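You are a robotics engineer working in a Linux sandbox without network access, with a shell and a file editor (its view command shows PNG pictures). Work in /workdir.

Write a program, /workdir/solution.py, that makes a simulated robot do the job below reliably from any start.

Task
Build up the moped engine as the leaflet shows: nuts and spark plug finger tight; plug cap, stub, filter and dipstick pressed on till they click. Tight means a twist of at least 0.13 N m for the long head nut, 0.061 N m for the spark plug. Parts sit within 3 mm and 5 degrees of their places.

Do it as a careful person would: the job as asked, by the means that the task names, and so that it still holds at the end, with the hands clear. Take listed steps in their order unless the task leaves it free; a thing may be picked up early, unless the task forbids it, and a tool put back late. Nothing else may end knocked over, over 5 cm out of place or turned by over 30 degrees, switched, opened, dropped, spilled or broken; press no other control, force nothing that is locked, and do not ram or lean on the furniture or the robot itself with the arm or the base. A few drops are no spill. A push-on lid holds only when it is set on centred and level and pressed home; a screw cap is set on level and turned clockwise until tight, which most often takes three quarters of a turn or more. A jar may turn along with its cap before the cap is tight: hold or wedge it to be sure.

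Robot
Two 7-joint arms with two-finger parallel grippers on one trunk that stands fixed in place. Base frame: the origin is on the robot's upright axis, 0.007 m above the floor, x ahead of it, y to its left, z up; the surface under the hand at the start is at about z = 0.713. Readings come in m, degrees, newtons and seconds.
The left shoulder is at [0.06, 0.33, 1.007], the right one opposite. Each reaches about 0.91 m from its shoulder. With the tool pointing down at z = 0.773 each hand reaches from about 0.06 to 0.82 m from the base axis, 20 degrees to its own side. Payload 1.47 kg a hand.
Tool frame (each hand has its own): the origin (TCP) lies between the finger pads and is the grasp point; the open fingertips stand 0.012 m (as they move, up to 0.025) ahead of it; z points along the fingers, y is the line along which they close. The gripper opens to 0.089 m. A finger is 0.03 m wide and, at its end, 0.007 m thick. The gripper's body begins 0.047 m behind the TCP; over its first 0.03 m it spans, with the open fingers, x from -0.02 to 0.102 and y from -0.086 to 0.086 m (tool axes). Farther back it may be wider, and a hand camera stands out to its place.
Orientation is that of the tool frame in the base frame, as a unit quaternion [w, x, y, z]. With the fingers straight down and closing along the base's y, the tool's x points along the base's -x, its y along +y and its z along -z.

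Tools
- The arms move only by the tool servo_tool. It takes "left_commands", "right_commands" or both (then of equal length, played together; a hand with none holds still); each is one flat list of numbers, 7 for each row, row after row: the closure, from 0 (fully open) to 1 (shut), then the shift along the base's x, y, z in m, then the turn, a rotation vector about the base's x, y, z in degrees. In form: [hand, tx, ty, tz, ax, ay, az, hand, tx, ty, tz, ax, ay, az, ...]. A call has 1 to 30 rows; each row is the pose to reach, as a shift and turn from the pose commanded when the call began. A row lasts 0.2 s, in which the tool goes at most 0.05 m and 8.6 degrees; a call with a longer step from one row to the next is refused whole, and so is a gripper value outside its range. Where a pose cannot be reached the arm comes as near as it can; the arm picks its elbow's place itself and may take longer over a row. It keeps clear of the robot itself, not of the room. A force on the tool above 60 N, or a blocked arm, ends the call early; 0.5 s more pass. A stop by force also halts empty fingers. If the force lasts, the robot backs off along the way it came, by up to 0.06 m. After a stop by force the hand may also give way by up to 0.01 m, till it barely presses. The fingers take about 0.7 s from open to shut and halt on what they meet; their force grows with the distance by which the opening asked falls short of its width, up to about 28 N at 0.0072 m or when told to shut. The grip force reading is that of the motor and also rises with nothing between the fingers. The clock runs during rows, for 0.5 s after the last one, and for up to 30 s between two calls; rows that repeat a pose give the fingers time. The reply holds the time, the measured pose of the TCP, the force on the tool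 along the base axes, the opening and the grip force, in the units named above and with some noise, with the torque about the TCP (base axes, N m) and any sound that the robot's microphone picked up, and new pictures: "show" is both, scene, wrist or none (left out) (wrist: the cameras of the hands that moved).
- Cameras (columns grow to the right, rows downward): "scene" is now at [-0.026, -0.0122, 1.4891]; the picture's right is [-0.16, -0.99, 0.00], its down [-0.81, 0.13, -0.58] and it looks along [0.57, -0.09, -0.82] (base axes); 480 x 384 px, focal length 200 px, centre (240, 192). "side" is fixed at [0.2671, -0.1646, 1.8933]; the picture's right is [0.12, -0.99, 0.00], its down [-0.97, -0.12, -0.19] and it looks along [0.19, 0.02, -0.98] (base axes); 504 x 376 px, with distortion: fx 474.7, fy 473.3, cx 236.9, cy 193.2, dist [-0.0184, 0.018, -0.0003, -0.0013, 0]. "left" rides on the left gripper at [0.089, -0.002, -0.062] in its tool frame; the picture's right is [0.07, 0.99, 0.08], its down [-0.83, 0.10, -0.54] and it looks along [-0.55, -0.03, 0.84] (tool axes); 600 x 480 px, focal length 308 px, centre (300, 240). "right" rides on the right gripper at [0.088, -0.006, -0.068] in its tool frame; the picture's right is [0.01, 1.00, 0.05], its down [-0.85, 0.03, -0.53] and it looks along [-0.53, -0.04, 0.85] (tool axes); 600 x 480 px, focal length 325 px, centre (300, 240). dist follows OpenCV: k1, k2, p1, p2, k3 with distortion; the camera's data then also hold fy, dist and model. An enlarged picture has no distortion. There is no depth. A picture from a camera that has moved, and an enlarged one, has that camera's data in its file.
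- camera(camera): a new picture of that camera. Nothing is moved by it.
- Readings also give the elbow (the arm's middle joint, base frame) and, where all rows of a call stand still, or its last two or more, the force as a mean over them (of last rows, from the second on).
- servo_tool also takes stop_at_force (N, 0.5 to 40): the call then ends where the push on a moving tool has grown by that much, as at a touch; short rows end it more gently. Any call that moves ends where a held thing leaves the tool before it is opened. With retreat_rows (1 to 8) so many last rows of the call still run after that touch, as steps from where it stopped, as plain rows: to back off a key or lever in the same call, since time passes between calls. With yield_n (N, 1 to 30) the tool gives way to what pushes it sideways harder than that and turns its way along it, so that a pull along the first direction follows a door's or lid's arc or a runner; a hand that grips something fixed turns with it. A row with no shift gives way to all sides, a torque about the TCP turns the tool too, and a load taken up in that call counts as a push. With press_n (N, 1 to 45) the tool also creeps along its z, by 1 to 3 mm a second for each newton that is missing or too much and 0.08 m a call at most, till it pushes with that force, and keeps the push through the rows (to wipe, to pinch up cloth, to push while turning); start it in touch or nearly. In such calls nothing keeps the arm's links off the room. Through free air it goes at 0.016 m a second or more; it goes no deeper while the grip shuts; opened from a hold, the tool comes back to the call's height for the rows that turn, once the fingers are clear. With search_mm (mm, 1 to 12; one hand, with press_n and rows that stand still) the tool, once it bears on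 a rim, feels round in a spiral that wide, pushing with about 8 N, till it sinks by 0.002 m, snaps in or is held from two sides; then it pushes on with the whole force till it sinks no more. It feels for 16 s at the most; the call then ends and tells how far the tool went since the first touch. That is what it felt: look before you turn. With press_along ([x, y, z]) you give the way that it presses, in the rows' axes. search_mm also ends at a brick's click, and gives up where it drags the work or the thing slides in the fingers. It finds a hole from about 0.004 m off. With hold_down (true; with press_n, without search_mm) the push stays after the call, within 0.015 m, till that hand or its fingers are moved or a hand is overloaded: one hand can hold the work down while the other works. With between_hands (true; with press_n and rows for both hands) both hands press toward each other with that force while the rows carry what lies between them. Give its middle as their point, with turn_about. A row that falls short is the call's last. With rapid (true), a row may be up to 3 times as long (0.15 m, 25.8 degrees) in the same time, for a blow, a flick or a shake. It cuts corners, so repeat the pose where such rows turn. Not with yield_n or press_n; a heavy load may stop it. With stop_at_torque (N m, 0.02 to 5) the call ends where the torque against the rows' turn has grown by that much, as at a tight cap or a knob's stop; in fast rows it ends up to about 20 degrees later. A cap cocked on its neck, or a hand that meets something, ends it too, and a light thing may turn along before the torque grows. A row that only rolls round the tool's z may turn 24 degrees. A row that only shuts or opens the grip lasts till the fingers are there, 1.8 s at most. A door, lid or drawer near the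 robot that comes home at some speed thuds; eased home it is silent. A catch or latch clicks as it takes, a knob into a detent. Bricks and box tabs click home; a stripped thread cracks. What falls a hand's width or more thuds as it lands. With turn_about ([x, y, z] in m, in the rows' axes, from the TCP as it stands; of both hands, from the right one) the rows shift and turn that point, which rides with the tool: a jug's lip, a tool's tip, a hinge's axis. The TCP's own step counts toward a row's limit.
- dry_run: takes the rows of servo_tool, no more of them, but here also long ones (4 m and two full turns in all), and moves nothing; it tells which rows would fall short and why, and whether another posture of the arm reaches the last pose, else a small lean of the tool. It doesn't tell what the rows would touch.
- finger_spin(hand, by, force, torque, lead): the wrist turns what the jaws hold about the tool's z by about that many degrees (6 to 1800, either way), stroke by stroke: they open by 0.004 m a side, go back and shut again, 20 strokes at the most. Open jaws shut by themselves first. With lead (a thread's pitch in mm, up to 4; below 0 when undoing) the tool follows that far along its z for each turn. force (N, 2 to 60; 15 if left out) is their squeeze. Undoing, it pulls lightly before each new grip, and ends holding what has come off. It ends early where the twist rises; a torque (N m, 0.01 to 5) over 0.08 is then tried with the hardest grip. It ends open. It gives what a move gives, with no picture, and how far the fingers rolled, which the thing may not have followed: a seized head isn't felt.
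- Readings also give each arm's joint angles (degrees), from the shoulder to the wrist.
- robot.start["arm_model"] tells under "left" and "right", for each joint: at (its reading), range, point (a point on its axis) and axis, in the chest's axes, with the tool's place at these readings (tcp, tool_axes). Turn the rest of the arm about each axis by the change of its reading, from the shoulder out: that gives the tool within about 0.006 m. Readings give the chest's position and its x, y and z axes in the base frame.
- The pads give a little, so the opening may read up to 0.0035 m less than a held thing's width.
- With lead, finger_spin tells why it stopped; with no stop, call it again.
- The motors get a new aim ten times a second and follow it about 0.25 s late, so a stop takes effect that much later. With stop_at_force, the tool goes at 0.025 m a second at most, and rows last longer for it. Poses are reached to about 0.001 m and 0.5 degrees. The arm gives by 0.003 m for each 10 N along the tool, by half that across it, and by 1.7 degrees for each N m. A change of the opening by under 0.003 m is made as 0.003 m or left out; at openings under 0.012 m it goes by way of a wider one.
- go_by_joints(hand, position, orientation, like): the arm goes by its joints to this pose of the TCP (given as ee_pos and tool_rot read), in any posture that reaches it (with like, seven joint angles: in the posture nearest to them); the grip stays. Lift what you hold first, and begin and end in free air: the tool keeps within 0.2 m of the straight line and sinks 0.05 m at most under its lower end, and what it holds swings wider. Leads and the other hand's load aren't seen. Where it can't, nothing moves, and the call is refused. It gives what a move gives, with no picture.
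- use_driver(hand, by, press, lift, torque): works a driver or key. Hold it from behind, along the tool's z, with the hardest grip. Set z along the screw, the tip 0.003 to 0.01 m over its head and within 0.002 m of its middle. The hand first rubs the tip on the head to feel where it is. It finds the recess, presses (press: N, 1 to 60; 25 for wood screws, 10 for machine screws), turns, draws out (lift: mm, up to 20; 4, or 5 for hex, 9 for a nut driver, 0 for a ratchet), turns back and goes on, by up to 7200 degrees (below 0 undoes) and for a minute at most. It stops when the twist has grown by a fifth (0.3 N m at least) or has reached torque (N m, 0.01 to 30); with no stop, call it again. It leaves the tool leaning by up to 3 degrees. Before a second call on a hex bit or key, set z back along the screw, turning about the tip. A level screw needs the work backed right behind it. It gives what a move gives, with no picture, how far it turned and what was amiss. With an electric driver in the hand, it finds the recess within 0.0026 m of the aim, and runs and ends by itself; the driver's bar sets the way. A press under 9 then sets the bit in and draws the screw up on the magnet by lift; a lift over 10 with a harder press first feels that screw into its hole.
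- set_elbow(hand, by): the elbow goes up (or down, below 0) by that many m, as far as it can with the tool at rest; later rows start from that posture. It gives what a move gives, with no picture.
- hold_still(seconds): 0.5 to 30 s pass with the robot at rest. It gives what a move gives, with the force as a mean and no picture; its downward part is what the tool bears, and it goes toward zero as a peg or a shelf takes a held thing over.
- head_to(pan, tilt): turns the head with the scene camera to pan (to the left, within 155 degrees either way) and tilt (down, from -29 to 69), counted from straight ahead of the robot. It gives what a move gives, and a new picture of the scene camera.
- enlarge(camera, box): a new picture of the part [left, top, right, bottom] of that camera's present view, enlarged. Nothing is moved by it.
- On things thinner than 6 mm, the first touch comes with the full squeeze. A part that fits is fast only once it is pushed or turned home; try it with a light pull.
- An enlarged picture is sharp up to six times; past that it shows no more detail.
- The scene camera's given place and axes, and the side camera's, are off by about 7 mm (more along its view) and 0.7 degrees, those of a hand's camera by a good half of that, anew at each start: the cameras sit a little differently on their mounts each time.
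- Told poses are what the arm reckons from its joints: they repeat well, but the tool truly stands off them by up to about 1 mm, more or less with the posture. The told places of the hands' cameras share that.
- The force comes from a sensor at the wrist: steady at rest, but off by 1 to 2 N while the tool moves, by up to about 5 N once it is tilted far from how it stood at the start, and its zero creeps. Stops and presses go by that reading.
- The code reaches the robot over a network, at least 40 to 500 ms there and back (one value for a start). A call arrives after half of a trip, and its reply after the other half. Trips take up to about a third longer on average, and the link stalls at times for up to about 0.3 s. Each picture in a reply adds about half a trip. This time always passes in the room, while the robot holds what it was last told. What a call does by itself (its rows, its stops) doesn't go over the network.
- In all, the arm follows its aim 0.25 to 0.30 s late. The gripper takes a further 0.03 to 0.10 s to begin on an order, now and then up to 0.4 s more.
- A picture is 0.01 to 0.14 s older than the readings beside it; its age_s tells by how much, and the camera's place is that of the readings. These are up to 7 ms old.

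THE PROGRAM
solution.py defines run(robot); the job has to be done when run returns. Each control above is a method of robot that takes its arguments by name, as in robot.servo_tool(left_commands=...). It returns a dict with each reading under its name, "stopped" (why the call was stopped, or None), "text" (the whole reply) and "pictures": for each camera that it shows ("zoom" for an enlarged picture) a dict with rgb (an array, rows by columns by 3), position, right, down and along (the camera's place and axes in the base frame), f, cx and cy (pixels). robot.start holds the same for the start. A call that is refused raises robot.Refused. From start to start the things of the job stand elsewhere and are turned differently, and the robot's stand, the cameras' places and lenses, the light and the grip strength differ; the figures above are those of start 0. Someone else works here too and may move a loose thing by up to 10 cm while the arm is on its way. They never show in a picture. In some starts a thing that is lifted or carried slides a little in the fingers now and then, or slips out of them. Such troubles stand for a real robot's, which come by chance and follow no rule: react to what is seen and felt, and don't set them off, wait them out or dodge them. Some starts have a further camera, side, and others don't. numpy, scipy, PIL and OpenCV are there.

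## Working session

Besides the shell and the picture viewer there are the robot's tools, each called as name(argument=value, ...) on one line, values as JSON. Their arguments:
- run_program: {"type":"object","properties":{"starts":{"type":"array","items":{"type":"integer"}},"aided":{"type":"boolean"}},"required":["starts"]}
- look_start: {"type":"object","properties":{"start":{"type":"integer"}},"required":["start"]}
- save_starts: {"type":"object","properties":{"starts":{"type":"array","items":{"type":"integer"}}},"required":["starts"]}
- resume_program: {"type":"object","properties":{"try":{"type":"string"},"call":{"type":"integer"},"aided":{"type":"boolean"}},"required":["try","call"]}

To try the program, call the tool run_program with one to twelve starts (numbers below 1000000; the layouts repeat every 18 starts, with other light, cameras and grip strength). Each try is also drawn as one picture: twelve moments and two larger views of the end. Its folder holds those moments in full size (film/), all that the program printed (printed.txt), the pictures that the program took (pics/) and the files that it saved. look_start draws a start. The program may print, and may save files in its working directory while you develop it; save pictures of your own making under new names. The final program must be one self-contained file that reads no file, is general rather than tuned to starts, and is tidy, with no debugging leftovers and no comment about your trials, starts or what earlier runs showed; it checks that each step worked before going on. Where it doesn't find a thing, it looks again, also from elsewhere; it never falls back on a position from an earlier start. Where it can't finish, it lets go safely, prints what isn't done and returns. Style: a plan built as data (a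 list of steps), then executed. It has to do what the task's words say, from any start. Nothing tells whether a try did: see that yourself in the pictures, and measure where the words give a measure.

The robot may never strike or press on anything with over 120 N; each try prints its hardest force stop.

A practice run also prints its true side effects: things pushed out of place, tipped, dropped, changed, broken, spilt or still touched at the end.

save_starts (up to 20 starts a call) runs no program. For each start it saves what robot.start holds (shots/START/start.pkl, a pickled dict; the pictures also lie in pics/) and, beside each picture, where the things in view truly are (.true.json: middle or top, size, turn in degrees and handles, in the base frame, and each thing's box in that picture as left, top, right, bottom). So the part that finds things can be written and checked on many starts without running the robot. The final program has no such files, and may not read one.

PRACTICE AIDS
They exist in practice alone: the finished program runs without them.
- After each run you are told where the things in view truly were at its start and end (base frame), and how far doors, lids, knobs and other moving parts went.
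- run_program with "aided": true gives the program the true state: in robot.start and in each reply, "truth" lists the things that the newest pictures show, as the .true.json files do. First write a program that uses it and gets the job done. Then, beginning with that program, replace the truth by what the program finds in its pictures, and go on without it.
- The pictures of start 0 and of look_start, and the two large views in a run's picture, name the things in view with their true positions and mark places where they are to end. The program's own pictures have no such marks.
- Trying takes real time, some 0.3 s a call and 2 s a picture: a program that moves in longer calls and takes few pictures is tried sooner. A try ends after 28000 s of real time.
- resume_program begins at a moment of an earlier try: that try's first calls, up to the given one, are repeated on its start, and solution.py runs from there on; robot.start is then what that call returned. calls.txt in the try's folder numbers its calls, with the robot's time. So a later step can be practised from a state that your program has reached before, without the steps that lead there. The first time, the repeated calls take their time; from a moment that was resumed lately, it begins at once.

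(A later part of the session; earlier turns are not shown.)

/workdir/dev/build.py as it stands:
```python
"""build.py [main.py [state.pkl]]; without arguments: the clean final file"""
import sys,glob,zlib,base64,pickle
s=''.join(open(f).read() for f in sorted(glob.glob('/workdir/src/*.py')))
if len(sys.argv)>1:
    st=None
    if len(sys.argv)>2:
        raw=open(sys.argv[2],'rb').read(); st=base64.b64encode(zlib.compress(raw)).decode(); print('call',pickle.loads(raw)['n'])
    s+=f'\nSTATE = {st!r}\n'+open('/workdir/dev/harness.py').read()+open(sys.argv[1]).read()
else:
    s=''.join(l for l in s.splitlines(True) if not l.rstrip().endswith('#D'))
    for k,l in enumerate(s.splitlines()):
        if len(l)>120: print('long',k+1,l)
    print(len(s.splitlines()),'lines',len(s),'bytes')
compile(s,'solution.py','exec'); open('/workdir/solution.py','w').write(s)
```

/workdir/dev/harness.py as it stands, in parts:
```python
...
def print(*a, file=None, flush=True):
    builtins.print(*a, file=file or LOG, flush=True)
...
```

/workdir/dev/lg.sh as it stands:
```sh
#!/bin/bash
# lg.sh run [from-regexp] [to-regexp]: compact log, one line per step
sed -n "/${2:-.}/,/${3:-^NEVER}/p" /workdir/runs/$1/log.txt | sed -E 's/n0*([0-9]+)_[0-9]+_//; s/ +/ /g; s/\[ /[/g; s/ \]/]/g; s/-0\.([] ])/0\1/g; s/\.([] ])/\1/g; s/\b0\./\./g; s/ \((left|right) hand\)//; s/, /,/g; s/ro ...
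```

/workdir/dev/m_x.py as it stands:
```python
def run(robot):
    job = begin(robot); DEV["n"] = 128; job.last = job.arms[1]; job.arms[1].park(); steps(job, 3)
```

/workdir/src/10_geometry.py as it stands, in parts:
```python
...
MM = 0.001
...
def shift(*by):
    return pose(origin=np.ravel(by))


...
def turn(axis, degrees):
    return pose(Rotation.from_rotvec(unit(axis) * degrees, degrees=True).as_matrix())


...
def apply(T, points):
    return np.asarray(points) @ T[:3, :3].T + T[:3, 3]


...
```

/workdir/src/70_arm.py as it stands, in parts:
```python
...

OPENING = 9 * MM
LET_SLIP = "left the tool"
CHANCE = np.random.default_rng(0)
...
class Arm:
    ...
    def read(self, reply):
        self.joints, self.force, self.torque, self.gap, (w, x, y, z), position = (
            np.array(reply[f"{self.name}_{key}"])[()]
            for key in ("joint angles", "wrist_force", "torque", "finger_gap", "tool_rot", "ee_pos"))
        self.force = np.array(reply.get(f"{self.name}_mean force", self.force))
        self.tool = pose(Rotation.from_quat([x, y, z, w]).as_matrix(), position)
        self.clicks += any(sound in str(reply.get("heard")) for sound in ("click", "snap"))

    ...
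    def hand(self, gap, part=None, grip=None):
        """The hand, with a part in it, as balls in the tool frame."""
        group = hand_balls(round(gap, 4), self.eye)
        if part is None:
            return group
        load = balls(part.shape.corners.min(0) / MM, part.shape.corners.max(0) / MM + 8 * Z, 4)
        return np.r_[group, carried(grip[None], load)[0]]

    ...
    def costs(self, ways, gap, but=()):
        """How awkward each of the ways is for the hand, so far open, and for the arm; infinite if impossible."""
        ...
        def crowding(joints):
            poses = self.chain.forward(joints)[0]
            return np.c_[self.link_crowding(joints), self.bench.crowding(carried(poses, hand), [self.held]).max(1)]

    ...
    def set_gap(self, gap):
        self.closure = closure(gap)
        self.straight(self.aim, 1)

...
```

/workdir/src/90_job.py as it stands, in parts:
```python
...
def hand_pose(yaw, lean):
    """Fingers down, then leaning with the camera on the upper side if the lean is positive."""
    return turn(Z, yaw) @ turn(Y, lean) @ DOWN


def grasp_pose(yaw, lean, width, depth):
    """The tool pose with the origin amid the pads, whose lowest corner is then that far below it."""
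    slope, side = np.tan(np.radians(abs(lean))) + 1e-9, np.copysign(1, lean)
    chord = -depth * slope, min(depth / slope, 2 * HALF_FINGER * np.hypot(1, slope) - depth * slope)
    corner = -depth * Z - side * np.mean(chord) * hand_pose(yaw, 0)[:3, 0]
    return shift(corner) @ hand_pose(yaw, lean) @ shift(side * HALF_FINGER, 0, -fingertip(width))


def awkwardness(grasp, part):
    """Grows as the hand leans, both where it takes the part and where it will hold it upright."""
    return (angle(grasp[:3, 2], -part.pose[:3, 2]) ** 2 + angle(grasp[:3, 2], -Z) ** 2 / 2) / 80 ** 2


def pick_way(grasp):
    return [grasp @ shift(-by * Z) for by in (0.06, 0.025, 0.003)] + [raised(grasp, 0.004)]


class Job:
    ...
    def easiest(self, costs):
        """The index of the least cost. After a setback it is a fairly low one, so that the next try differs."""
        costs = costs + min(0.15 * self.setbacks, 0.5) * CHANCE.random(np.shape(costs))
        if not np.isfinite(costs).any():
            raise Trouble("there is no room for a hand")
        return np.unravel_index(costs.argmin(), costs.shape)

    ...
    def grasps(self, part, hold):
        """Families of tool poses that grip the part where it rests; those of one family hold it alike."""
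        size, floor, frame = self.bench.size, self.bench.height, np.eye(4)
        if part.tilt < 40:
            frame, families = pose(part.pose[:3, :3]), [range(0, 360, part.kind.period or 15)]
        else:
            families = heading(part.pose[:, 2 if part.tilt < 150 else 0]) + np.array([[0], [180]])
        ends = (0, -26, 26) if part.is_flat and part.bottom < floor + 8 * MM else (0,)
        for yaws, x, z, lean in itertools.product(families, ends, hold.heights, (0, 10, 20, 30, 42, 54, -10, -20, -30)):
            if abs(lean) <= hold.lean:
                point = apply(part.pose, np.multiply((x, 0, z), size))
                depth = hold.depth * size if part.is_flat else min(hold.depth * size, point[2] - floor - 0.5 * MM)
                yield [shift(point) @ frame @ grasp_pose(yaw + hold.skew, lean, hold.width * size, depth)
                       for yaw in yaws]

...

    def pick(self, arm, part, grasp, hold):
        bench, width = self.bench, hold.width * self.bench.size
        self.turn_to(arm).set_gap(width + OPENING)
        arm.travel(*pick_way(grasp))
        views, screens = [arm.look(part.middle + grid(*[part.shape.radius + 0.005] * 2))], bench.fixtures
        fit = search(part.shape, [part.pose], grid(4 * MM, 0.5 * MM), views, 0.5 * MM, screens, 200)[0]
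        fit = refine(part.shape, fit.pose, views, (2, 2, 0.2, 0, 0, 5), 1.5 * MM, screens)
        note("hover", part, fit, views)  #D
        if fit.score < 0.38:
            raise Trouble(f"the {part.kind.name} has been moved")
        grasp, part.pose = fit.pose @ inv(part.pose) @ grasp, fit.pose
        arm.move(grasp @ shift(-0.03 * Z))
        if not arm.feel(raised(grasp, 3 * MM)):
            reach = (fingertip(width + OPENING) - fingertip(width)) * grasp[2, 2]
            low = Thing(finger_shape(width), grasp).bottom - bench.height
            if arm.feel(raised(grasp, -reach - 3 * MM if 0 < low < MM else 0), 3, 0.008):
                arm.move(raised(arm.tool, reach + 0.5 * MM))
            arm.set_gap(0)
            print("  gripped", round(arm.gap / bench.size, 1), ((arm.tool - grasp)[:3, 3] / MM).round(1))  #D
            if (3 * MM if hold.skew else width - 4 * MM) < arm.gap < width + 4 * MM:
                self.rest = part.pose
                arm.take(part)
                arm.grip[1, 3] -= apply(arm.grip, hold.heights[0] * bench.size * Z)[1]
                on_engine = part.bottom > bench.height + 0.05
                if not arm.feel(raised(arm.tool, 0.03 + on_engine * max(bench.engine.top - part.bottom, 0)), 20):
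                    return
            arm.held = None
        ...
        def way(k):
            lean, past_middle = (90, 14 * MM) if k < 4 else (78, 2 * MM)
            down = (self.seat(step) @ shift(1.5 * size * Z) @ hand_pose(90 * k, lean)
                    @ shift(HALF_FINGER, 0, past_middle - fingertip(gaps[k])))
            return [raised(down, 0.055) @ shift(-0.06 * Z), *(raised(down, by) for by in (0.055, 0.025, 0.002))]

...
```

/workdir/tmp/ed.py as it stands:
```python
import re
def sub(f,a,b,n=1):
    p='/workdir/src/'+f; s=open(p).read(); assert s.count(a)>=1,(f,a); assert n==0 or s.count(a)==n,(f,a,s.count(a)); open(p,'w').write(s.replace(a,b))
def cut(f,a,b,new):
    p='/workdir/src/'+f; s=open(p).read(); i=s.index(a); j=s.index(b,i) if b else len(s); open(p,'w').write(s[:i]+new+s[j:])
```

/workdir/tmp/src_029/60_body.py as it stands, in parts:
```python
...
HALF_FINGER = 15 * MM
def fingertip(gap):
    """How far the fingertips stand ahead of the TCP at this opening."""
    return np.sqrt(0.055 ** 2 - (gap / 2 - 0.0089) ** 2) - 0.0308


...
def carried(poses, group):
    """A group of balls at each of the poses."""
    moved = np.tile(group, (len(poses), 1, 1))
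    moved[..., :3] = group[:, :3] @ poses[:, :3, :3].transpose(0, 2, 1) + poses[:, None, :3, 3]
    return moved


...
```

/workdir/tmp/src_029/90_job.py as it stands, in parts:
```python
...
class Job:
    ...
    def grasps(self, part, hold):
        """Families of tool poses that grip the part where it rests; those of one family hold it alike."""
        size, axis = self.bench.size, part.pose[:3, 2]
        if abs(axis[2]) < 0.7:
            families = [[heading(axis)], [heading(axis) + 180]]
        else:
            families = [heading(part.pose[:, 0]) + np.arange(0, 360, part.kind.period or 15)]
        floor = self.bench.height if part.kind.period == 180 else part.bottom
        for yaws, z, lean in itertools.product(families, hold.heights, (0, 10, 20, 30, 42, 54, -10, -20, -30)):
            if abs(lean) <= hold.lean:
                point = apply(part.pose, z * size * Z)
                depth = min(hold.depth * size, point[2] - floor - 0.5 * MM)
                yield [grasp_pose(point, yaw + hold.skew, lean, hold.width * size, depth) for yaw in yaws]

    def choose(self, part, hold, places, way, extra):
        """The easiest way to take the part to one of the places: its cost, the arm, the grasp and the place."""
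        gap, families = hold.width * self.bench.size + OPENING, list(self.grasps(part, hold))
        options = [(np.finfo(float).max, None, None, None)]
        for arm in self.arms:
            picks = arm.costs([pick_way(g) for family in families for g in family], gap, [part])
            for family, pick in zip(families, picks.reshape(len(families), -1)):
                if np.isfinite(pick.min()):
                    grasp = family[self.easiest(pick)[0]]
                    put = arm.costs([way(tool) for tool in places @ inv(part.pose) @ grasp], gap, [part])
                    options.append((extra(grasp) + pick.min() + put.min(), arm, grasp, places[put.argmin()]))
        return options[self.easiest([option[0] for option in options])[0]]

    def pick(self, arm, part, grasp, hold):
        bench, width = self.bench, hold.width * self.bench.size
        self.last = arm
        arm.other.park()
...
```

```bash
cd /workdir && dev/lg.sh 033_start41 | cut -c1-5000; cat dev/spy.sh; sed -n '120,130p' runs/027_start41/calls.txt | cut -c1-150; head -5 runs/031_start41/log.txt runs/028_start41/log.txt; ls runs | tail -12
```

```text
STEP 0 base gasket call 129 t 264.9 real 4;locate .00 [2.8 2 0];again .00 [-4.5 7.6 -9.7];lies 7.2 1.0;leads [((.46),([.394,.378,.733])),((.04),([.345,.35 ,.733])),((.0),([.333,.398,.733]))];locate .33 [-.6 -3.5 0];again .96 [1.8 -3 -14.9];lies .1 .7;plan ((.71),'left',10,10);hover .95;[156] F;!fingers did not get the base gasket.;locate .96 [.1 -.2 0];again .96 [.1 -.3 -.2];lies .3 .1;plan ((.71),'left',10,10);hover .95;[169] F;[171] the force on the tool passed its limit at 80 N (the readings are from after the stop);gripped .0 [1.7 -.2 9.2];!fingers did not get the base gasket.;locate .02 [-8.7 1.3 0];again .02 [-13.2 12.4 .2];lies 4.5 -1.8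;leads [((.53),([.411,.339,.733])),((.0),([.352,.303,.733])),((.0),([.535,.276,.733]))];locate .28 [-3.4 2.9 0];again .96 [-2.4 -2.1 -15.2];lies .2 .4;plan ((.97),'left',0,0);hover .94;[201] F;!fingers did not get the base gasket.;locate .84 [.2 -.4 0];again .84 [.3 -.4 0];lies .2 .2;plan ((1.0),'left',10,10);hover .90;[215] F;gripped .0 [1 -.1 7.5];!fingers did not get the base gasket.;locate .05 [8.3 -4.8 0];again .11 [4.7 -9.8 -.6];lies 2.0 -1.2;leads [((.49),([.414,.37 ,.733])),((.0),([.345,.351,.733])),((.0),([.334,.402,.733]))];locate .29 [.2 -1.1 0];again .96 [-.5 -2 -14.5];lies .4 .8;plan ((.62),'left',10,10);hover .95;[248] F;gripped .0 [1.5 .2 8.2];!fingers did not get the base gasket.;locate .96 [.9 -10.2 0];again .96 [.8 -10.2 -.3];lies .1 .4;plan ((.91),'left',0,0);hover .94;[266] F;gripped .0 [.6 -.2 8.8];!fingers did not get the base gasket.;locate .96 [1.1 -.9 0];again .95 [1.2 -1 -.6];lies .3 -.3;plan ((.89),'left',0,0);hover .93;[286] F;gripped .0 [.9 .3 8.6];!fingers did not get the base gasket.;locate .96 [.4 -6.3 0];again .96 [.4 -6.2 -.6];lies .4 -.2;plan ((.96),'left',10,10);hover .94;[307] F;[309] the held thing left the tool;gripped .0 [1.4 .3 8.6];!fingers did not get the base gasket.;locate .09 [2.3 8.3 0];again .07 [-1.7 12.9 -1];lies 1.5 -1.3;leads [((.49),([.413,.321,.733])),((.0),([.354,.302,.733])),((.0),([.561,.272,.733]))];locate .35 [.4 -1.9 0];again .95 [1.5 -4.5 -14.8];lies .1 .7;plan ((.98),'left',20,20);hover .94;[345] F;gripped 56.8 [.2 0 5.8];[348] the held thing left the tool;!base gasket slipped out.;locate .96 [.9 1.1 0];again .96 [1 1.1 .5];lies .2 .4;plan ((.96),'left',10,10);hover .88;[362] F;!fingers did not get the base gasket.;locate .96 [.2 .3 0];again .95 [.2 .3 -.1];lies .4 .1;plan ((.86),'left',0,0);hover .95;[378] F;gripped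 .0 [.8 .1 8.9];!fingers did not get the base gasket.;locate .96 [2.5 -12.2 0];again .93 [2.4 -12.3 -.5];lies .5 -.3;plan ((.94),'left',0,0);hover .87;[395] F;gripped .0 [.6 .1 8.7];!fingers did not get the base gasket.;locate .96 [2.1 -11.5 0];again .96 [2 -11.5 -.1];lies .1 .3;plan ((.9),'left',20,20);hover .95;[412] F;!fingers did not get the base gasket.;locate .95 [.2 -.2 0];again .94 [.2 -.2 .5];lies .3 .6;plan ((.71),'left',10,10);hover .95;[427] F;gripped .0 [1 .3 7.4];!fingers did not get the base gasket.;TROUBLE the fingers did not get the base gasket ['steps','persist','fit','bring','pick'];
#!/bin/bash
# spy.sh run from to
awk -v a=$2 -v b=$3 '$1>=a && $1<=b' /workdir/runs/$1/spy.txt | sed -E "s/'tool_rot': \[[^]]*\], //; s/, 'joint angles': \[[^]]*\]//; s/\"(left|right) joints allow[^]]*\],? ?//; s/; the commanded.*//; s/'position.*'like'//; s/['{}]//g; s/_commands//; s/wrist_force/F/; s/finger_//; s/grasp_force/gf/; s/servo_tool //; s/the force on the tool changed by as much as was asked/force/; s/, / /g" | cut -c1-${4:-260}
120 250.8 s go_by_joints
121 252.1 s servo_tool
122 252.2 s enlarge
123 254.1 s servo_tool
124 255.6 s go_by_joints
125 255.7 s enlarge
126 257.8 s servo_tool
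127 259.7 s servo_tool
128 261.4 s servo_tool
129 262.2 s servo_tool
130 264.0 s servo_tool
==> runs/031_start41/log.txt <==
  [52] row 4 (left hand): F
touch [-0.5  0.3 -3.4] [0.  0.2 0.1] 62.3
out 57.7 [ 0.7  0.  -2. ] [-0.28  0.18  4.31] 58.0
lifted [ 0.  -0.1  9.7] [-0.1  0.2 -0.3] 57.5
  [57] row 9 (left hand): F

==> runs/028_start41/log.txt <==
  n0047_001_see 0.93 [0.5 0.1 0.1] 
  [49] row 5 (left hand): F
touch [ 0.3  0.5 -4.3] [-0.1  0.1  0. ] 67.7
pressed [ 0.4  0.5 -4.3] [-1.43  0.03  3.28] 67.7
press3 [0.4 0.7 0.5] [-0.12 -0.18  4.16] 45.7
029_start57
029_start58
029_start59
029_start63
029_start64
029_start66
029_start67
030_start59
031_start41
032_start59
032_start64
033_start41
```

```bash
cd /workdir && cat > tmp/e1.py <<'E'
exec(open('/workdir/tmp/ed.py').read())
f='90_job.py'
cut(f,'def grasp_pose','def awkwardness','''def grasp_pose(lean, width, depth):
    """The tool pose with the origin amid the pads, whose lowest corner is then that far below it."""
    slope, side = np.tan(np.radians(abs(lean))) + 1e-9, np.copysign(1, lean)
    chord = -depth * slope, min(depth / slope, 2 * HALF_FINGER * np.hypot(1, slope) - depth * slope)
    return shift(side * np.mean(chord), 0, -depth) @ hand_pose(0, lean) @ shift(side * HALF_FINGER, 0, -fingertip(width))


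''')
cut(f,'                point = apply(part.pose, np.multiply((x','    def pick(','''                point = apply(part.pose, z * size * Z)
                depth = hold.depth * size if part.is_flat else min(hold.depth * size, point[2] - floor - 0.5 * MM)
                grasp = shift(x * size * X) @ grasp_pose(lean, hold.width * size, depth)
                yield [shift(point) @ frame @ turn(Z, yaw + hold.skew) @ grasp for yaw in yaws]

    def choose(self, part, hold, places, way, extra):
        """The easiest way to take the part to one of the places: its cost, the arm, the grasp and the place."""
        width, families = hold.width * self.bench.size, np.array(list(self.grasps(part, hold)))
        grasps, options = families.reshape(-1, 4, 4), [(np.finfo(float).max, None, None, None)]
        for arm in self.arms:
            picks = arm.costs([pick_way(grasp) for grasp in grasps], width + OPENING, [part])
            picks[self.bench.crowding(carried(grasps, arm.hand(width)), [part]).max(1) > 1.35] = np.inf
            for family, pick in zip(families, picks.reshape(len(families), -1)):
                if np.isfinite(pick.min()):
                    grasp = family[self.easiest(pick)[0]]
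                    put = arm.costs([way(tool) for tool in places @ inv(part.pose) @ grasp], width + OPENING, [part])
                    options.append((extra(grasp) + pick.min() + put.min(), arm, grasp, places[put.argmin()]))
        return options[self.easiest([option[0] for option in options])[0]]

''')
sub(f,'''            arm.set_gap(0)
            print("  gripped"''','''            arm.set_gap(0 if hold.skew else width - SQUEEZE)
            print("  gripped"''')
sub('70_arm.py','OPENING = 9 * MM\n','OPENING, SQUEEZE = 9 * MM, 12 * MM\n')
E
python tmp/e1.py; python dev/build.py; python dev/build.py dev/m_x.py runs/027_start41/state_0.pkl
```

```text
long 1348     return shift(side * np.mean(chord), 0, -depth) @ hand_pose(0, lean) @ shift(side * HALF_FINGER, 0, -fingertip(width))
1903 lines 97980 bytes
call 44
```

resume_program(try="027_start41", call=127, aided=true)

```text
start 41: the program ran to its end; ended at 555 s after 144 calls; force stops 0; side effects: none; picture: runs/034_start41/film.png
truly, at the start (base frame, m): base gasket middle [0.325, 0.4, 0.734], turned -88.0 degrees; finned cylinder barrel middle [0.525, 0.297, 0.749], turned 117.0 degrees; copper head gasket middle [0.353, 0.303, 0.734], turned -76.0 degrees; cylinder head middle [0.55, 0.458, 0.733], turned -18.0 degrees; thick washer middle [0.381, -0.114, 0.734], turned 120.0 degrees; thick washer middle [0.379, -0.157, 0.734], turned -90.0 degrees; thick washer middle [0.378, -0.201, 0.734], turned -82.0 degrees; thick washer middle [0.377, -0.244, 0.734], turned 70.0 degrees; long head nut middle [0.329, 0.162, 0.724], turned -172.0 degrees; long head nut middle [0.318, -0.007, 0.724], turned -134.0 degrees; long head nut middle [0.43, -0.276, 0.724], turned 137.0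 degrees; long head nut middle [0.313, -0.203, 0.724], turned 50.0 degrees; spark plug middle [0.365, 0.063, 0.725], turned -144.0 degrees; spark plug cap middle [0.464, -0.314, 0.727], turned -8.0 degrees; intake stub middle [0.559, -0.33, 0.731], turned -89.0 degrees; air filter middle [0.6, 0.04, 0.739], turned 58.0 degrees
truly, at the end (base frame, m): base gasket middle [0.491, 0.166, 0.813], turned 94.0 degrees; finned cylinder barrel middle [0.491, 0.165, 0.845], turned 94.0 degrees; copper head gasket middle [0.49, 0.165, 0.876], turned -87.0 degrees; cylinder head middle [0.55, 0.458, 0.733], turned -18.0 degrees; thick washer middle [0.381, -0.114, 0.734], turned 120.0 degrees; thick washer middle [0.379, -0.157, 0.734], turned -90.0 degrees; thick washer middle [0.378, -0.201, 0.734], turned -82.0 degrees; thick washer middle [0.377, -0.244, 0.734], turned 70.0 degrees; long head nut middle [0.329, 0.162, 0.724], turned -172.0 degrees; long head nut middle [0.318, -0.007, 0.724], turned -134.0 degrees; long head nut middle [0.43, -0.276, 0.724], turned 137.0 degrees; long head nut middle [0.313, -0.203, 0.724], turned 50.0 degrees; spark plug middle [0.365, 0.063, 0.725], turned -144.0 degrees; spark plug cap middle [0.464, -0.314, 0.727], turned -8.0 degrees; intake stub middle [0.559, -0.33, 0.731], turned -89.0 degrees; air filter middle [0.6, 0.04, 0.739], turned 58.0 degrees
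```

```bash
cd /workdir && dev/lg.sh 034_start41 . "STEP 1" | cut -c1-3000
```

```text
STEP 0 base gasket call 129 t 264.9 real 4;locate .00 [2.6 1.8 0];again .00 [-4.6 7.7 -9.3];lies 7.8 .6;leads [((.48),([.394,.378,.733])),((.06),([.345,.351,.733])),((.0),([.332,.402,.733]))];locate .31 [0 -1.5 0];again .96 [2 -2.8 -15.1];lies .4 .2;plan None;drag .35 [[.396,.375],[.391,.533],[.221,.52]];[155] F;dragged [.1 -1.1 2.9] [0 0 8];dragged [.1 -.3 2.9] [0 0 5];dragged [-.5 -.5 3] [1 0 4];dragged [-.5 -.8 2.8] [1 0 4];locate .95 [8.3 -5.2 0];plan ((.92),'left',10,10);hover .95;gripped 58.0 [0 .5 .5];[176] go_by_joints REFUSED;grip .85 [.5 .2 .1] [0 .7 .7];engine .75 [-.3 .1 .1];[183] F;low 37.5 felt [.4 -.4 40.3];grip .79 [0 .2 .1] [.1 .1 -.1];engine .67 [0 .2 -.3];engine .74 [-.4 .3 .1];[196] F;shoved 12 [.6 .6 25.9];shoved 20 [.5 1 1.2];eased [-1.3 -1 1.1];engine .72 [-.3 .2 .1];after .66 [0 .4 1.7] .3;
STEP 1 cylinder barrel call 204 t 416.6 real 149;locate .93 [.3 .2 0];plan ((.05),'left',0,0);hover .91;gripped 60.0 [.2 -.4 .2];grip .86 [0 -.3 -.5] [.1 .1 .1];engine .70 [.4 .1 .4];[225] F;low -3.5 felt [.5 -.1 .3];grip .80 [.4 0 -.1] [-.1 .1 .1];engine .78 [.2 .4 .6];after .81 [.4 -.1 -.2] .6;[232] F;eased [.1 0 1.3];engine .76 [.1 .3 .7];after .79 [.4 -.1 -.3] .5;
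STEP 2 copper head gasket call 235 t 482.0 real 222;locate .96 [.2 -.1 0];plan ((.45),'right',20,20);hover .97;gripped 58.0 [-.2 .4 .4];grip .92 [-.2 -.1 .7] [.1 -.2 -.1];engine .85 [.3 -.1 .7];low 3.0 felt [-.2 .1 3.7];grip .90 [-.2 -.2 -.1] [0 .1 .1];engine .63 [.9 -.8 .2];after .91 [-.1 .1 .8] .2;[265] F;shoved 12 [.7 .2 1.2];eased [-1.2 .8 1.7];engine .68 [.5 -.3 .9];after .91 [-.7 -.1 .2] .2;DONE 270 555.2;
```

```bash
cd /workdir && cat > tmp/e1.py <<'E'
exec(open('/workdir/tmp/ed.py').read())
sub('90_job.py','''    return shift(side * np.mean(chord), 0, -depth) @ hand_pose''','''    corner = side * np.mean(chord), 0, -depth
    return shift(corner) @ hand_pose''')
E
python tmp/e1.py; python dev/build.py; cp -r src tmp/src_035; python dev/build.py dev/m_first.py
```

```text
1904 lines 98000 bytes
```

run_program(starts=[72,73,75,76,77,81,82,84,89], aided=true)

```text
start 72: the program ran to its end; ended at 2091 s after 678 calls; force stops 0; side effects: none; picture: runs/035_start72/film.png
truly, at the start (base frame, m): base gasket middle [0.379, 0.221, 0.729], turned 72.0 degrees; finned cylinder barrel middle [0.395, -0.002, 0.747], turned 68.0 degrees; copper head gasket middle [0.362, 0.108, 0.729], turned -100.0 degrees; cylinder head middle [0.551, 0.169, 0.73], turned 130.0 degrees; thick washer middle [0.354, -0.354, 0.732], turned -71.0 degrees; thick washer middle [0.357, -0.401, 0.732], turned -102.0 degrees; thick washer middle [0.36, -0.449, 0.732], turned -68.0 degrees; thick washer middle [0.362, -0.497, 0.732], turned -72.0 degrees; long head nut middle [0.501, -0.26, 0.72], turned 113.0 degrees; long head nut middle [0.423, -0.149, 0.72], turned -57.0 degrees; long head nut middle [0.657, -0.553, 0.72], turned -27.0 degrees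; long head nut middle [0.395, -0.22, 0.72], turned -37.0 degrees; spark plug middle [0.539, -0.504, 0.722], turned 178.0 degrees; spark plug cap middle [0.346, -0.248, 0.724], turned 56.0 degrees; intake stub middle [0.69, -0.128, 0.728], turned -50.0 degrees; air filter middle [0.626, -0.27, 0.737], turned 147.0 degrees
truly, at the end (base frame, m): base gasket middle [0.539, -0.061, 0.818], turned 87.0 degrees; finned cylinder barrel middle [0.539, -0.061, 0.853], turned 86.0 degrees; copper head gasket middle [0.539, -0.06, 0.888], turned -94.0 degrees; cylinder head middle [0.54, -0.059, 0.906], turned 88.0 degrees; long head nut middle [0.517, -0.035, 0.93], turned 11.0 degrees; long head nut middle [0.561, -0.086, 0.93], turned -27.0 degrees; long head nut middle [0.515, -0.085, 0.93], turned 133.0 degrees; long head nut middle [0.563, -0.036, 0.93], turned -137.0 degrees; spark plug middle [0.54, -0.059, 0.934], turned -50.0 degrees; spark plug cap middle [0.54, -0.059, 0.973], turned -69.0 degrees; intake stub middle [0.535, -0.15, 0.812], turned -23.0 degrees; air filter middle [0.535, -0.15, 0.841], turned 174.0 degrees; oil dipstick middle [0.533, -0.206, 0.801], turned -35.0 degrees

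start 73: the program ran to its end; ended at 2597 s after 952 calls; force stops 0; side effects: none; picture: runs/035_start73/film.png
truly, at the start (base frame, m): base gasket middle [0.307, 0.076, 0.733], turned 108.0 degrees; finned cylinder barrel middle [0.43, 0.151, 0.749], turned -53.0 degrees; copper head gasket middle [0.307, 0.188, 0.733], turned 70.0 degrees; cylinder head middle [0.513, 0.287, 0.732], turned 152.0 degrees; thick washer middle [0.271, -0.206, 0.734], turned -57.0 degrees; thick washer middle [0.275, -0.253, 0.734], turned 84.0 degrees; thick washer middle [0.278, -0.3, 0.734], turned -103.0 degrees; thick washer middle [0.282, -0.348, 0.734], turned -70.0 degrees; long head nut middle [0.561, -0.231, 0.722], turned 142.0 degrees; long head nut middle [0.314, -0.019, 0.722], turned 25.0 degrees; long head nut middle [0.605, -0.21, 0.722], turned 96.0 degrees; long head nut middle [0.537, -0.176, 0.722], turned -124.0 degrees; spark plug middle [0.574, -0.01, 0.724], turned 72.0 degrees; spark plug cap middle [0.55, 0.094, 0.726], turned -102.0 degrees; intake stub middle [0.244, -0.037, 0.73], turned 101.0 degrees; air filter middle [0.581, -0.101, 0.739], turned 18.0 degrees
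truly, at the end (base frame, m): base gasket middle [0.428, 0.034, 0.82], turned 91.0 degrees; finned cylinder barrel middle [0.428, 0.034, 0.855], turned -89.0 degrees; copper head gasket middle [0.427, 0.033, 0.89], turned 90.0 degrees; cylinder head middle [0.428, 0.033, 0.908], turned 90.0 degrees; thick washer middle [0.404, 0.008, 0.916], turned -29.0 degrees; thick washer middle [0.451, 0.059, 0.916], turned -143.0 degrees; thick washer middle [0.45, 0.009, 0.916], turned 84.0 degrees; thick washer middle [0.404, 0.058, 0.916], turned 52.0 degrees; long head nut middle [0.45, 0.059, 0.932], turned 122.0 degrees; long head nut middle [0.404, 0.058, 0.932], turned 140.0 degrees; long head nut middle [0.451, 0.009, 0.932], turned 50.0 degrees; long head nut middle [0.405, 0.008, 0.932], turned -117.0 degrees; spark plug middle [0.428, 0.033, 0.936], turned 127.0 degrees; spark plug cap middle [0.428, 0.033, 0.974], turned 102.0 degrees; intake stub middle [0.429, -0.056, 0.813], turned -22.0 degrees; air filter middle [0.581, -0.101, 0.739], turned 18.0 degrees

start 75: the program ran to its end; ended at 4378 s after 1695 calls; force stops 0; side effects: none; picture: runs/035_start75/film.png
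truly, at the start (base frame, m): base gasket middle [0.286, 0.458, 0.73], turned 93.0 degrees; finned cylinder barrel middle [0.439, 0.486, 0.748], turned 66.0 degrees; copper head gasket middle [0.31, 0.35, 0.73], turned -78.0 degrees; cylinder head middle [0.549, 0.489, 0.731], turned -174.0 degrees; thick washer middle [0.354, -0.109, 0.733], turned 106.0 degrees; thick washer middle [0.358, -0.155, 0.733], turned -90.0 degrees; thick washer middle [0.365, -0.201, 0.733], turned -71.0 degrees; thick washer middle [0.369, -0.248, 0.733], turned 78.0 degrees; long head nut middle [0.599, 0.207, 0.721], turned 38.0 degrees; long head nut middle [0.744, -0.059, 0.721], turned 135.0 degrees; long head nut middle [0.34, 0.037, 0.721], turned -45.0 degrees; long head nut middle [0.295, 0.246, 0.721], turned -44.0 degrees; spark plug middle [0.259, -0.035, 0.723], turned -126.0 degrees; spark plug cap middle [0.523, -0.012, 0.725], turned -153.0 degrees; intake stub middle [0.629, -0.073, 0.729], turned 24.0 degrees; air filter middle [0.569, 0.077, 0.738], turned -65.0 degrees
truly, at the end (base frame, m): base gasket middle [0.468, 0.226, 0.817], turned -88.0 degrees; finned cylinder barrel middle [0.467, 0.226, 0.851], turned 93.0 degrees; copper head gasket middle [0.467, 0.226, 0.885], turned 93.0 degrees; cylinder head middle [0.467, 0.226, 0.902], turned -87.0 degrees; thick washer middle [0.446, 0.2, 0.91], turned 154.0 degrees; thick washer middle [0.488, 0.25, 0.91], turned -122.0 degrees; thick washer middle [0.49, 0.202, 0.91], turned -63.0 degrees; thick washer middle [0.444, 0.249, 0.91], turned -59.0 degrees; long head nut middle [0.49, 0.202, 0.926], turned -56.0 degrees; long head nut middle [0.444, 0.249, 0.926], turned -171.0 degrees; long head nut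 middle [0.446, 0.201, 0.926], turned -171.0 degrees; long head nut middle [0.489, 0.251, 0.926], turned 132.0 degrees; spark plug middle [0.467, 0.226, 0.929], turned -94.0 degrees; spark plug cap middle [0.467, 0.226, 0.967], turned -87.0 degrees; intake stub middle [0.539, -0.06, 0.732], turned -178.0 degrees; air filter middle [0.569, 0.077, 0.738], turned -65.0 degrees

start 76: the program ran to its end; ended at 2181 s after 718 calls; force stops 0; side effects: none; picture: runs/035_start76/film.png
truly, at the start (base frame, m): base gasket middle [0.452, -0.048, 0.735], turned 82.0 degrees; finned cylinder barrel middle [0.459, 0.064, 0.75], turned -119.0 degrees; copper head gasket middle [0.451, -0.157, 0.735], turned -81.0 degrees; cylinder head middle [0.648, 0.425, 0.734], turned -110.0 degrees; thick washer middle [0.445, 0.316, 0.736], turned 94.0 degrees; thick washer middle [0.436, 0.274, 0.736], turned 98.0 degrees; thick washer middle [0.427, 0.233, 0.736], turned -94.0 degrees; thick washer middle [0.42, 0.189, 0.736], turned 63.0 degrees; long head nut middle [0.728, -0.098, 0.725], turned -142.0 degrees; long head nut middle [0.525, -0.163, 0.725], turned -88.0 degrees; long head nut middle [0.667, -0.348, 0.725], turned 21.0 degrees; long head nut middle [0.745, -0.185, 0.725], turned -55.0 degrees; spark plug middle [0.46, -0.327, 0.727], turned 135.0 degrees; spark plug cap middle [0.586, -0.323, 0.729], turned -174.0 degrees; intake stub middle [0.666, -0.138, 0.733], turned 69.0 degrees; air filter middle [0.705, 0.111, 0.741], turned -93.0 degrees
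truly, at the end (base frame, m): base gasket middle [0.595, 0.103, 0.814], turned 96.0 degrees; finned cylinder barrel middle [0.595, 0.104, 0.845], turned -84.0 degrees; copper head gasket middle [0.595, 0.103, 0.877], turned -84.0 degrees; cylinder head middle [0.595, 0.103, 0.892], turned -84.0 degrees; thick washer middle [0.613, 0.128, 0.9], turned -1.0 degrees; long head nut middle [0.612, 0.128, 0.914], turned 71.0 degrees; long head nut middle [0.617, 0.083, 0.914], turned -60.0 degrees; long head nut middle [0.571, 0.124, 0.914], turned -6.0 degrees; long head nut middle [0.576, 0.079, 0.914], turned -19.0 degrees; spark plug middle [0.595, 0.103, 0.918], turned -154.0 degrees; spark plug cap middle [0.595, 0.103, 0.952], turned 172.0 degrees; intake stub middle [0.602, 0.024, 0.808], turned 65.0 degrees; air filter middle [0.602, 0.024, 0.835], turned 75.0 degrees; oil dipstick middle [0.608, -0.027, 0.798], turned -80.0 degrees

start 77: the program ran to its end; ended at 2091 s after 806 calls; force stops 0; side effects: none; picture: runs/035_start77/film.png
truly, at the start (base frame, m): base gasket middle [0.325, 0.4, 0.734], turned -88.0 degrees; finned cylinder barrel middle [0.525, 0.297, 0.749], turned 117.0 degrees; copper head gasket middle [0.353, 0.303, 0.734], turned -76.0 degrees; cylinder head middle [0.55, 0.458, 0.733], turned -18.0 degrees; thick washer middle [0.38, -0.114, 0.734], turned 120.0 degrees; thick washer middle [0.379, -0.157, 0.734], turned -90.0 degrees; thick washer middle [0.378, -0.201, 0.734], turned -82.0 degrees; thick washer middle [0.377, -0.244, 0.734], turned 70.0 degrees; long head nut middle [0.329, 0.162, 0.724], turned -172.0 degrees; long head nut middle [0.318, -0.007, 0.724], turned -134.0 degrees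; long head nut middle [0.43, -0.276, 0.724], turned 137.0 degrees; long head nut middle [0.313, -0.203, 0.724], turned 50.0 degrees; spark plug middle [0.364, 0.063, 0.725], turned -144.0 degrees; spark plug cap middle [0.464, -0.314, 0.727], turned -8.0 degrees; intake stub middle [0.559, -0.33, 0.731], turned -89.0 degrees; air filter middle [0.6, 0.04, 0.739], turned 58.0 degrees
truly, at the end (base frame, m): base gasket middle [0.491, 0.165, 0.813], turned 94.0 degrees; finned cylinder barrel middle [0.49, 0.165, 0.845], turned 94.0 degrees; copper head gasket middle [0.489, 0.164, 0.876], turned -86.0 degrees; cylinder head middle [0.49, 0.164, 0.892], turned -86.0 degrees; thick washer middle [0.509, 0.189, 0.9], turned -29.0 degrees; thick washer middle [0.512, 0.143, 0.9], turned -17.0 degrees; thick washer middle [0.467, 0.186, 0.9], turned 101.0 degrees; long head nut middle [0.509, 0.189, 0.914], turned -10.0 degrees; long head nut middle [0.512, 0.144, 0.914], turned 151.0 degrees; long head nut middle [0.471, 0.141, 0.914], turned -70.0 degrees; long head nut middle [0.468, 0.187, 0.914], turned 29.0 degrees; spark plug middle [0.49, 0.164, 0.918], turned 12.0 degrees; spark plug cap middle [0.49, 0.164, 0.953], turned -72.0 degrees; intake stub middle [0.495, 0.084, 0.807], turned -121.0 degrees; air filter middle [0.495, 0.084, 0.834], turned 125.0 degrees; oil dipstick middle [0.499, 0.033, 0.797], turned -56.0 degrees

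start 81: the program ran to its end; ended at 2818 s after 1130 calls; force stops 0; side effects: the hand isn't clear of eng boot; picture: runs/035_start81/film.png
truly, at the start (base frame, m): base gasket middle [0.493, -0.323, 0.743], turned 100.0 degrees; finned cylinder barrel middle [0.472, 0.03, 0.758], turned -175.0 degrees; copper head gasket middle [0.467, -0.219, 0.743], turned -80.0 degrees; cylinder head middle [0.723, 0.374, 0.741], turned -146.0 degrees; thick washer middle [0.587, 0.368, 0.743], turned 53.0 degrees; thick washer middle [0.565, 0.326, 0.743], turned 40.0 degrees; thick washer middle [0.542, 0.285, 0.743], turned 62.0 degrees; thick washer middle [0.521, 0.245, 0.743], turned -114.0 degrees; long head nut middle [0.76, -0.297, 0.732], turned -63.0 degrees; long head nut middle [0.571, -0.408, 0.732], turned 64.0 degrees; long head nut middle [0.433, -0.454, 0.732], turned 154.0 degrees; long head nut middle [0.73, -0.485, 0.732], turned 46.0 degrees; spark plug middle [0.441, -0.128, 0.734], turned -9.0 degrees; spark plug cap middle [0.724, -0.363, 0.735], turned 16.0 degrees; intake stub middle [0.451, -0.05, 0.74], turned -164.0 degrees; air filter middle [0.655, -0.264, 0.748], turned 157.0 degrees
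truly, at the end (base frame, m): base gasket middle [0.633, 0.008, 0.826], turned -96.0 degrees; finned cylinder barrel middle [0.632, 0.008, 0.859], turned 84.0 degrees; copper head gasket middle [0.633, 0.007, 0.893], turned -96.0 degrees; cylinder head middle [0.633, 0.007, 0.91], turned 84.0 degrees; thick washer middle [0.612, 0.034, 0.918], turned 2.0 degrees; thick washer middle [0.651, -0.018, 0.918], turned 44.0 degrees; thick washer middle [0.607, -0.013, 0.918], turned 136.0 degrees; thick washer middle [0.656, 0.03, 0.918], turned 32.0 degrees; long head nut middle [0.613, 0.035, 0.933], turned -123.0 degrees; long head nut middle [0.651, -0.018, 0.933], turned 106.0 degrees; long head nut middle [0.607, -0.013, 0.933], turned 56.0 degrees; long head nut middle [0.656, 0.03, 0.933], turned -138.0 degrees; spark plug middle [0.633, 0.007, 0.937], turned -44.0 degrees; spark plug cap middle [0.633, 0.007, 0.975], turned -179.0 degrees; intake stub middle [0.451, -0.05, 0.74], turned -164.0 degrees; air filter middle [0.655, -0.264, 0.748], turned 157.0 degrees

start 82: the program ran to its end; ended at 2260 s after 880 calls; force stops 0; side effects: none; picture: runs/035_start82/film.png
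truly, at the start (base frame, m): base gasket middle [0.442, 0.165, 0.736], turned -48.0 degrees; finned cylinder barrel middle [0.7, 0.463, 0.75], turned -159.0 degrees; copper head gasket middle [0.418, 0.268, 0.736], turned -90.0 degrees; cylinder head middle [0.665, 0.283, 0.734], turned 6.0 degrees; thick washer middle [0.475, -0.198, 0.736], turned 66.0 degrees; thick washer middle [0.477, -0.241, 0.736], turned -101.0 degrees; thick washer middle [0.48, -0.284, 0.736], turned -104.0 degrees; thick washer middle [0.481, -0.328, 0.736], turned 106.0 degrees; long head nut middle [0.458, 0.076, 0.725], turned 89.0 degrees; long head nut middle [0.544, -0.104, 0.725], turned -151.0 degrees; long head nut middle [0.72, 0.093, 0.725], turned 18.0 degrees; long head nut middle [0.777, -0.373, 0.725], turned -97.0 degrees; spark plug middle [0.738, -0.182, 0.727], turned 88.0 degrees; spark plug cap middle [0.531, -0.292, 0.729], turned 141.0 degrees; intake stub middle [0.77, -0.091, 0.733], turned -79.0 degrees; air filter middle [0.483, -0.033, 0.741], turned -37.0 degrees
truly, at the end (base frame, m): base gasket middle [0.629, 0.033, 0.814], turned -85.0 degrees; finned cylinder barrel middle [0.628, 0.032, 0.846], turned 95.0 degrees; copper head gasket middle [0.629, 0.032, 0.877], turned -85.0 degrees; cylinder head middle [0.628, 0.032, 0.893], turned -85.0 degrees; thick washer middle [0.606, 0.053, 0.901], turned 60.0 degrees; long head nut middle [0.61, 0.009, 0.915], turned 25.0 degrees; long head nut middle [0.606, 0.053, 0.915], turned 37.0 degrees; long head nut middle [0.651, 0.012, 0.915], turned -59.0 degrees; long head nut middle [0.647, 0.057, 0.915], turned 90.0 degrees; spark plug middle [0.628, 0.032, 0.919], turned -74.0 degrees; spark plug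 cap middle [0.628, 0.032, 0.953], turned -152.0 degrees; intake stub middle [0.635, -0.048, 0.808], turned -49.0 degrees; air filter middle [0.635, -0.048, 0.835], turned -106.0 degrees; oil dipstick middle [0.64, -0.098, 0.799], turned -74.0 degrees

start 84: the program ran to its end; ended at 1400 s after 630 calls; force stops 0; side effects: none; picture: runs/035_start84/film.png
truly, at the start (base frame, m): base gasket middle [0.37, 0.358, 0.732], turned -79.0 degrees; finned cylinder barrel middle [0.334, 0.015, 0.747], turned 173.0 degrees; copper head gasket middle [0.391, 0.248, 0.732], turned -79.0 degrees; cylinder head middle [0.604, 0.248, 0.731], turned -86.0 degrees; thick washer middle [0.271, -0.059, 0.733], turned -84.0 degrees; thick washer middle [0.276, -0.102, 0.733], turned -84.0 degrees; thick washer middle [0.28, -0.146, 0.733], turned -84.0 degrees; thick washer middle [0.285, -0.189, 0.733], turned -84.0 degrees; long head nut middle [0.633, 0.014, 0.722], turned -179.0 degrees; long head nut middle [0.507, -0.135, 0.722], turned 111.0 degrees; long head nut middle [0.504, -0.223, 0.722], turned 132.0 degrees; long head nut middle [0.568, -0.123, 0.722], turned -6.0 degrees; spark plug middle [0.403, -0.42, 0.723], turned -166.0 degrees; spark plug cap middle [0.597, -0.032, 0.725], turned -112.0 degrees; intake stub middle [0.369, -0.074, 0.729], turned -76.0 degrees; air filter middle [0.593, -0.179, 0.737], turned -21.0 degrees
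truly, at the end (base frame, m): base gasket middle [0.49, 0.071, 0.811], turned -96.0 degrees; finned cylinder barrel middle [0.334, 0.015, 0.747], turned 173.0 degrees; copper head gasket middle [0.391, 0.248, 0.732], turned -79.0 degrees; cylinder head middle [0.604, 0.248, 0.731], turned -86.0 degrees; thick washer middle [0.271, -0.059, 0.733], turned -84.0 degrees; thick washer middle [0.276, -0.102, 0.733], turned -84.0 degrees; thick washer middle [0.28, -0.146, 0.733], turned -84.0 degrees; thick washer middle [0.285, -0.189, 0.733], turned -84.0 degrees; long head nut middle [0.633, 0.014, 0.722], turned -179.0 degrees; long head nut middle [0.507, -0.135, 0.722], turned 111.0 degrees; long head nut middle [0.504, -0.223, 0.722], turned 132.0 degrees; long head nut middle [0.568, -0.123, 0.722], turned -6.0 degrees; spark plug middle [0.403, -0.42, 0.723], turned -166.0 degrees; spark plug cap middle [0.597, -0.032, 0.725], turned -112.0 degrees; intake stub middle [0.369, -0.074, 0.729], turned -76.0 degrees; air filter middle [0.593, -0.179, 0.737], turned -21.0 degrees

start 89: the program ran to its end; ended at 2022 s after 713 calls; force stops 0; side effects: none; picture: runs/035_start89/film.png
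truly, at the start (base frame, m): base gasket middle [0.304, 0.164, 0.738], turned 97.0 degrees; finned cylinder barrel middle [0.441, -0.262, 0.757], turned -90.0 degrees; copper head gasket middle [0.315, 0.064, 0.738], turned -82.0 degrees; cylinder head middle [0.452, 0.315, 0.739], turned 67.0 degrees; thick washer middle [0.324, -0.316, 0.741], turned -97.0 degrees; thick washer middle [0.332, -0.364, 0.741], turned -60.0 degrees; thick washer middle [0.337, -0.413, 0.741], turned 101.0 degrees; thick washer middle [0.343, -0.46, 0.741], turned -84.0 degrees; long head nut middle [0.32, -0.242, 0.729], turned -118.0 degrees; long head nut middle [0.601, -0.302, 0.729], turned -176.0 degrees; long head nut middle [0.507, -0.52, 0.729], turned -16.0 degrees; long head nut middle [0.379, -0.23, 0.729], turned 23.0 degrees; spark plug middle [0.54, 0.198, 0.763], turned -136.0 degrees; spark plug cap middle [0.501, -0.291, 0.732], turned 79.0 degrees; intake stub middle [0.608, -0.517, 0.737], turned -103.0 degrees; air filter middle [0.561, -0.24, 0.746], turned -13.0 degrees
truly, at the end (base frame, m): base gasket middle [0.446, -0.012, 0.828], turned 90.0 degrees; finned cylinder barrel middle [0.445, -0.012, 0.864], turned -89.0 degrees; copper head gasket middle [0.445, -0.012, 0.899], turned -89.0 degrees; cylinder head middle [0.444, -0.012, 0.917], turned -89.0 degrees; long head nut middle [0.468, 0.013, 0.941], turned -66.0 degrees; long head nut middle [0.421, 0.013, 0.941], turned 48.0 degrees; long head nut middle [0.421, -0.038, 0.941], turned 175.0 degrees; long head nut middle [0.468, -0.038, 0.941], turned -158.0 degrees; spark plug middle [0.444, -0.012, 0.946], turned -90.0 degrees; spark plug cap middle [0.444, -0.012, 0.985], turned -45.0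 degrees; intake stub middle [0.445, -0.103, 0.822], turned -31.0 degrees; air filter middle [0.445, -0.103, 0.852], turned -34.0 degrees; oil dipstick middle [0.445, -0.16, 0.811], turned 173.0 degrees; washer peg board middle [0.334, -0.388, 0.733], turned -83.0 degrees
```

```bash
cd /workdir; cat > dev/sum.sh <<'E'
#!/bin/bash
# sum.sh NNN: setbacks per step
for d in /workdir/runs/$1_*; do echo -n "${d##*start}: "; grep -E "^STEP|^Setback|^TROUBLE|^CRASH|^DONE|aside|drag " $d/log.txt | sed -E 's/^STEP ([0-9]+).*/\1/; s/Setback: (the )?/!/; s/ +aside.*/aside/; s/ +drag .*/drag/' | uniq -c | sed -E 's/^ +1 //; s/^ +([0-9]+) /\1x/' | tr '\n' ' ' | sed -E 's/([0-9]+ )+([0-9]+ )/\2/g'; echo; done
E
chmod +x dev/sum.sh; dev/sum.sh 035
```

```text
72: 8 aside !head nut has been moved. 11 aside 16 DONE 670 2090.4 
73: 8 aside 9 aside 11 !fingers did not get the head nut. !left arm stopped in row 4 (left hand): the force on the tool changed by as much as was asked; the commanded pose now lies on the row's line, as far along as the tool got. 2x!fingers did not get the head nut. 12 aside 13 aside 14 16x!there is no room for a hand. TROUBLE there is no room for a hand ['steps', 'persist', 'fit', 'finish', 'press', 'holds_fast', 'come_over', 'go', 'easiest'] 
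75: 1 !cylinder barrel slipped out. 6 !washer does not go on. 8 aside 9 aside !fingers did not get the head nut. aside !head nut has been moved. aside 10 !head nut slipped out. aside 14 !intake stub slipped out. 3xaside !intake stub has been moved. aside !intake stub has been moved. aside !intake stub slipped out. 3xaside !intake stub has been moved. 4xaside !intake stub has been moved. 3xaside !intake stub has been moved. 4xaside !intake stub cannot be taken to its seat. 4xaside !intake stub cannot be taken to its seat. 4xaside !intake stub cannot be taken to its seat. 4xaside !intake stub cannot be taken to its seat. 4xaside !intake stub has been moved. 4xaside !intake stub has been moved. 2xaside !intake stub has been moved. TROUBLE the intake stub has been moved ['steps', 'persist', 'fit', 'bring', 'set_aside', 'pick'] 
76: 1 !cylinder barrel slipped out. 8 aside 10 aside 13 aside 16 !air filter has been moved. !fingers did not get the air filter. DONE 715 2181.1 
77: 0 !base gasket slipped out. 2xdrag 10 aside !head nut slipped out. 12 aside !spark plug does not go on. 16 DONE 802 2091.3 
81: 0 3x!base gasket is not on its seat. 3 !cylinder head has been moved. !cylinder head slipped out. 6 aside !washer has been moved. aside !fingers did not get the washer. aside !washer has been moved. aside !washer has been moved. aside !washer has been moved. aside !washer has been moved. aside !washer has been moved. aside !washer has been moved. aside !washer has been moved. aside !washer has been moved. 8 aside 9 !head nut slipped out. 10 aside 3x!fingers did not get the head nut. 11 aside 6x!fingers did not get the head nut. 13 aside 16x!there is no room for a hand. TROUBLE there is no room for a hand ['steps', 'persist', 'fit', 'finish', 'press', 'clicks_home', 'come_over',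 'go', 'easiest'] 
82: 7 aside !washer has been moved. aside !washer has been moved. aside !washer has been moved. !washer slipped out. 8 !fingers did not get the head nut. !head nut slipped out. aside 9 aside 12 aside 16 DONE 878 2260.0 
84: 0 4x!base gasket is not on its seat. 10x!no base gasket is to be seen. TROUBLE no base gasket is to be seen ['steps', 'persist', 'fit', 'bring', 'locate'] 
89: 8 aside 9 aside 15 aside !dipstick has been moved. aside 16 DONE 703 2022.0 
```

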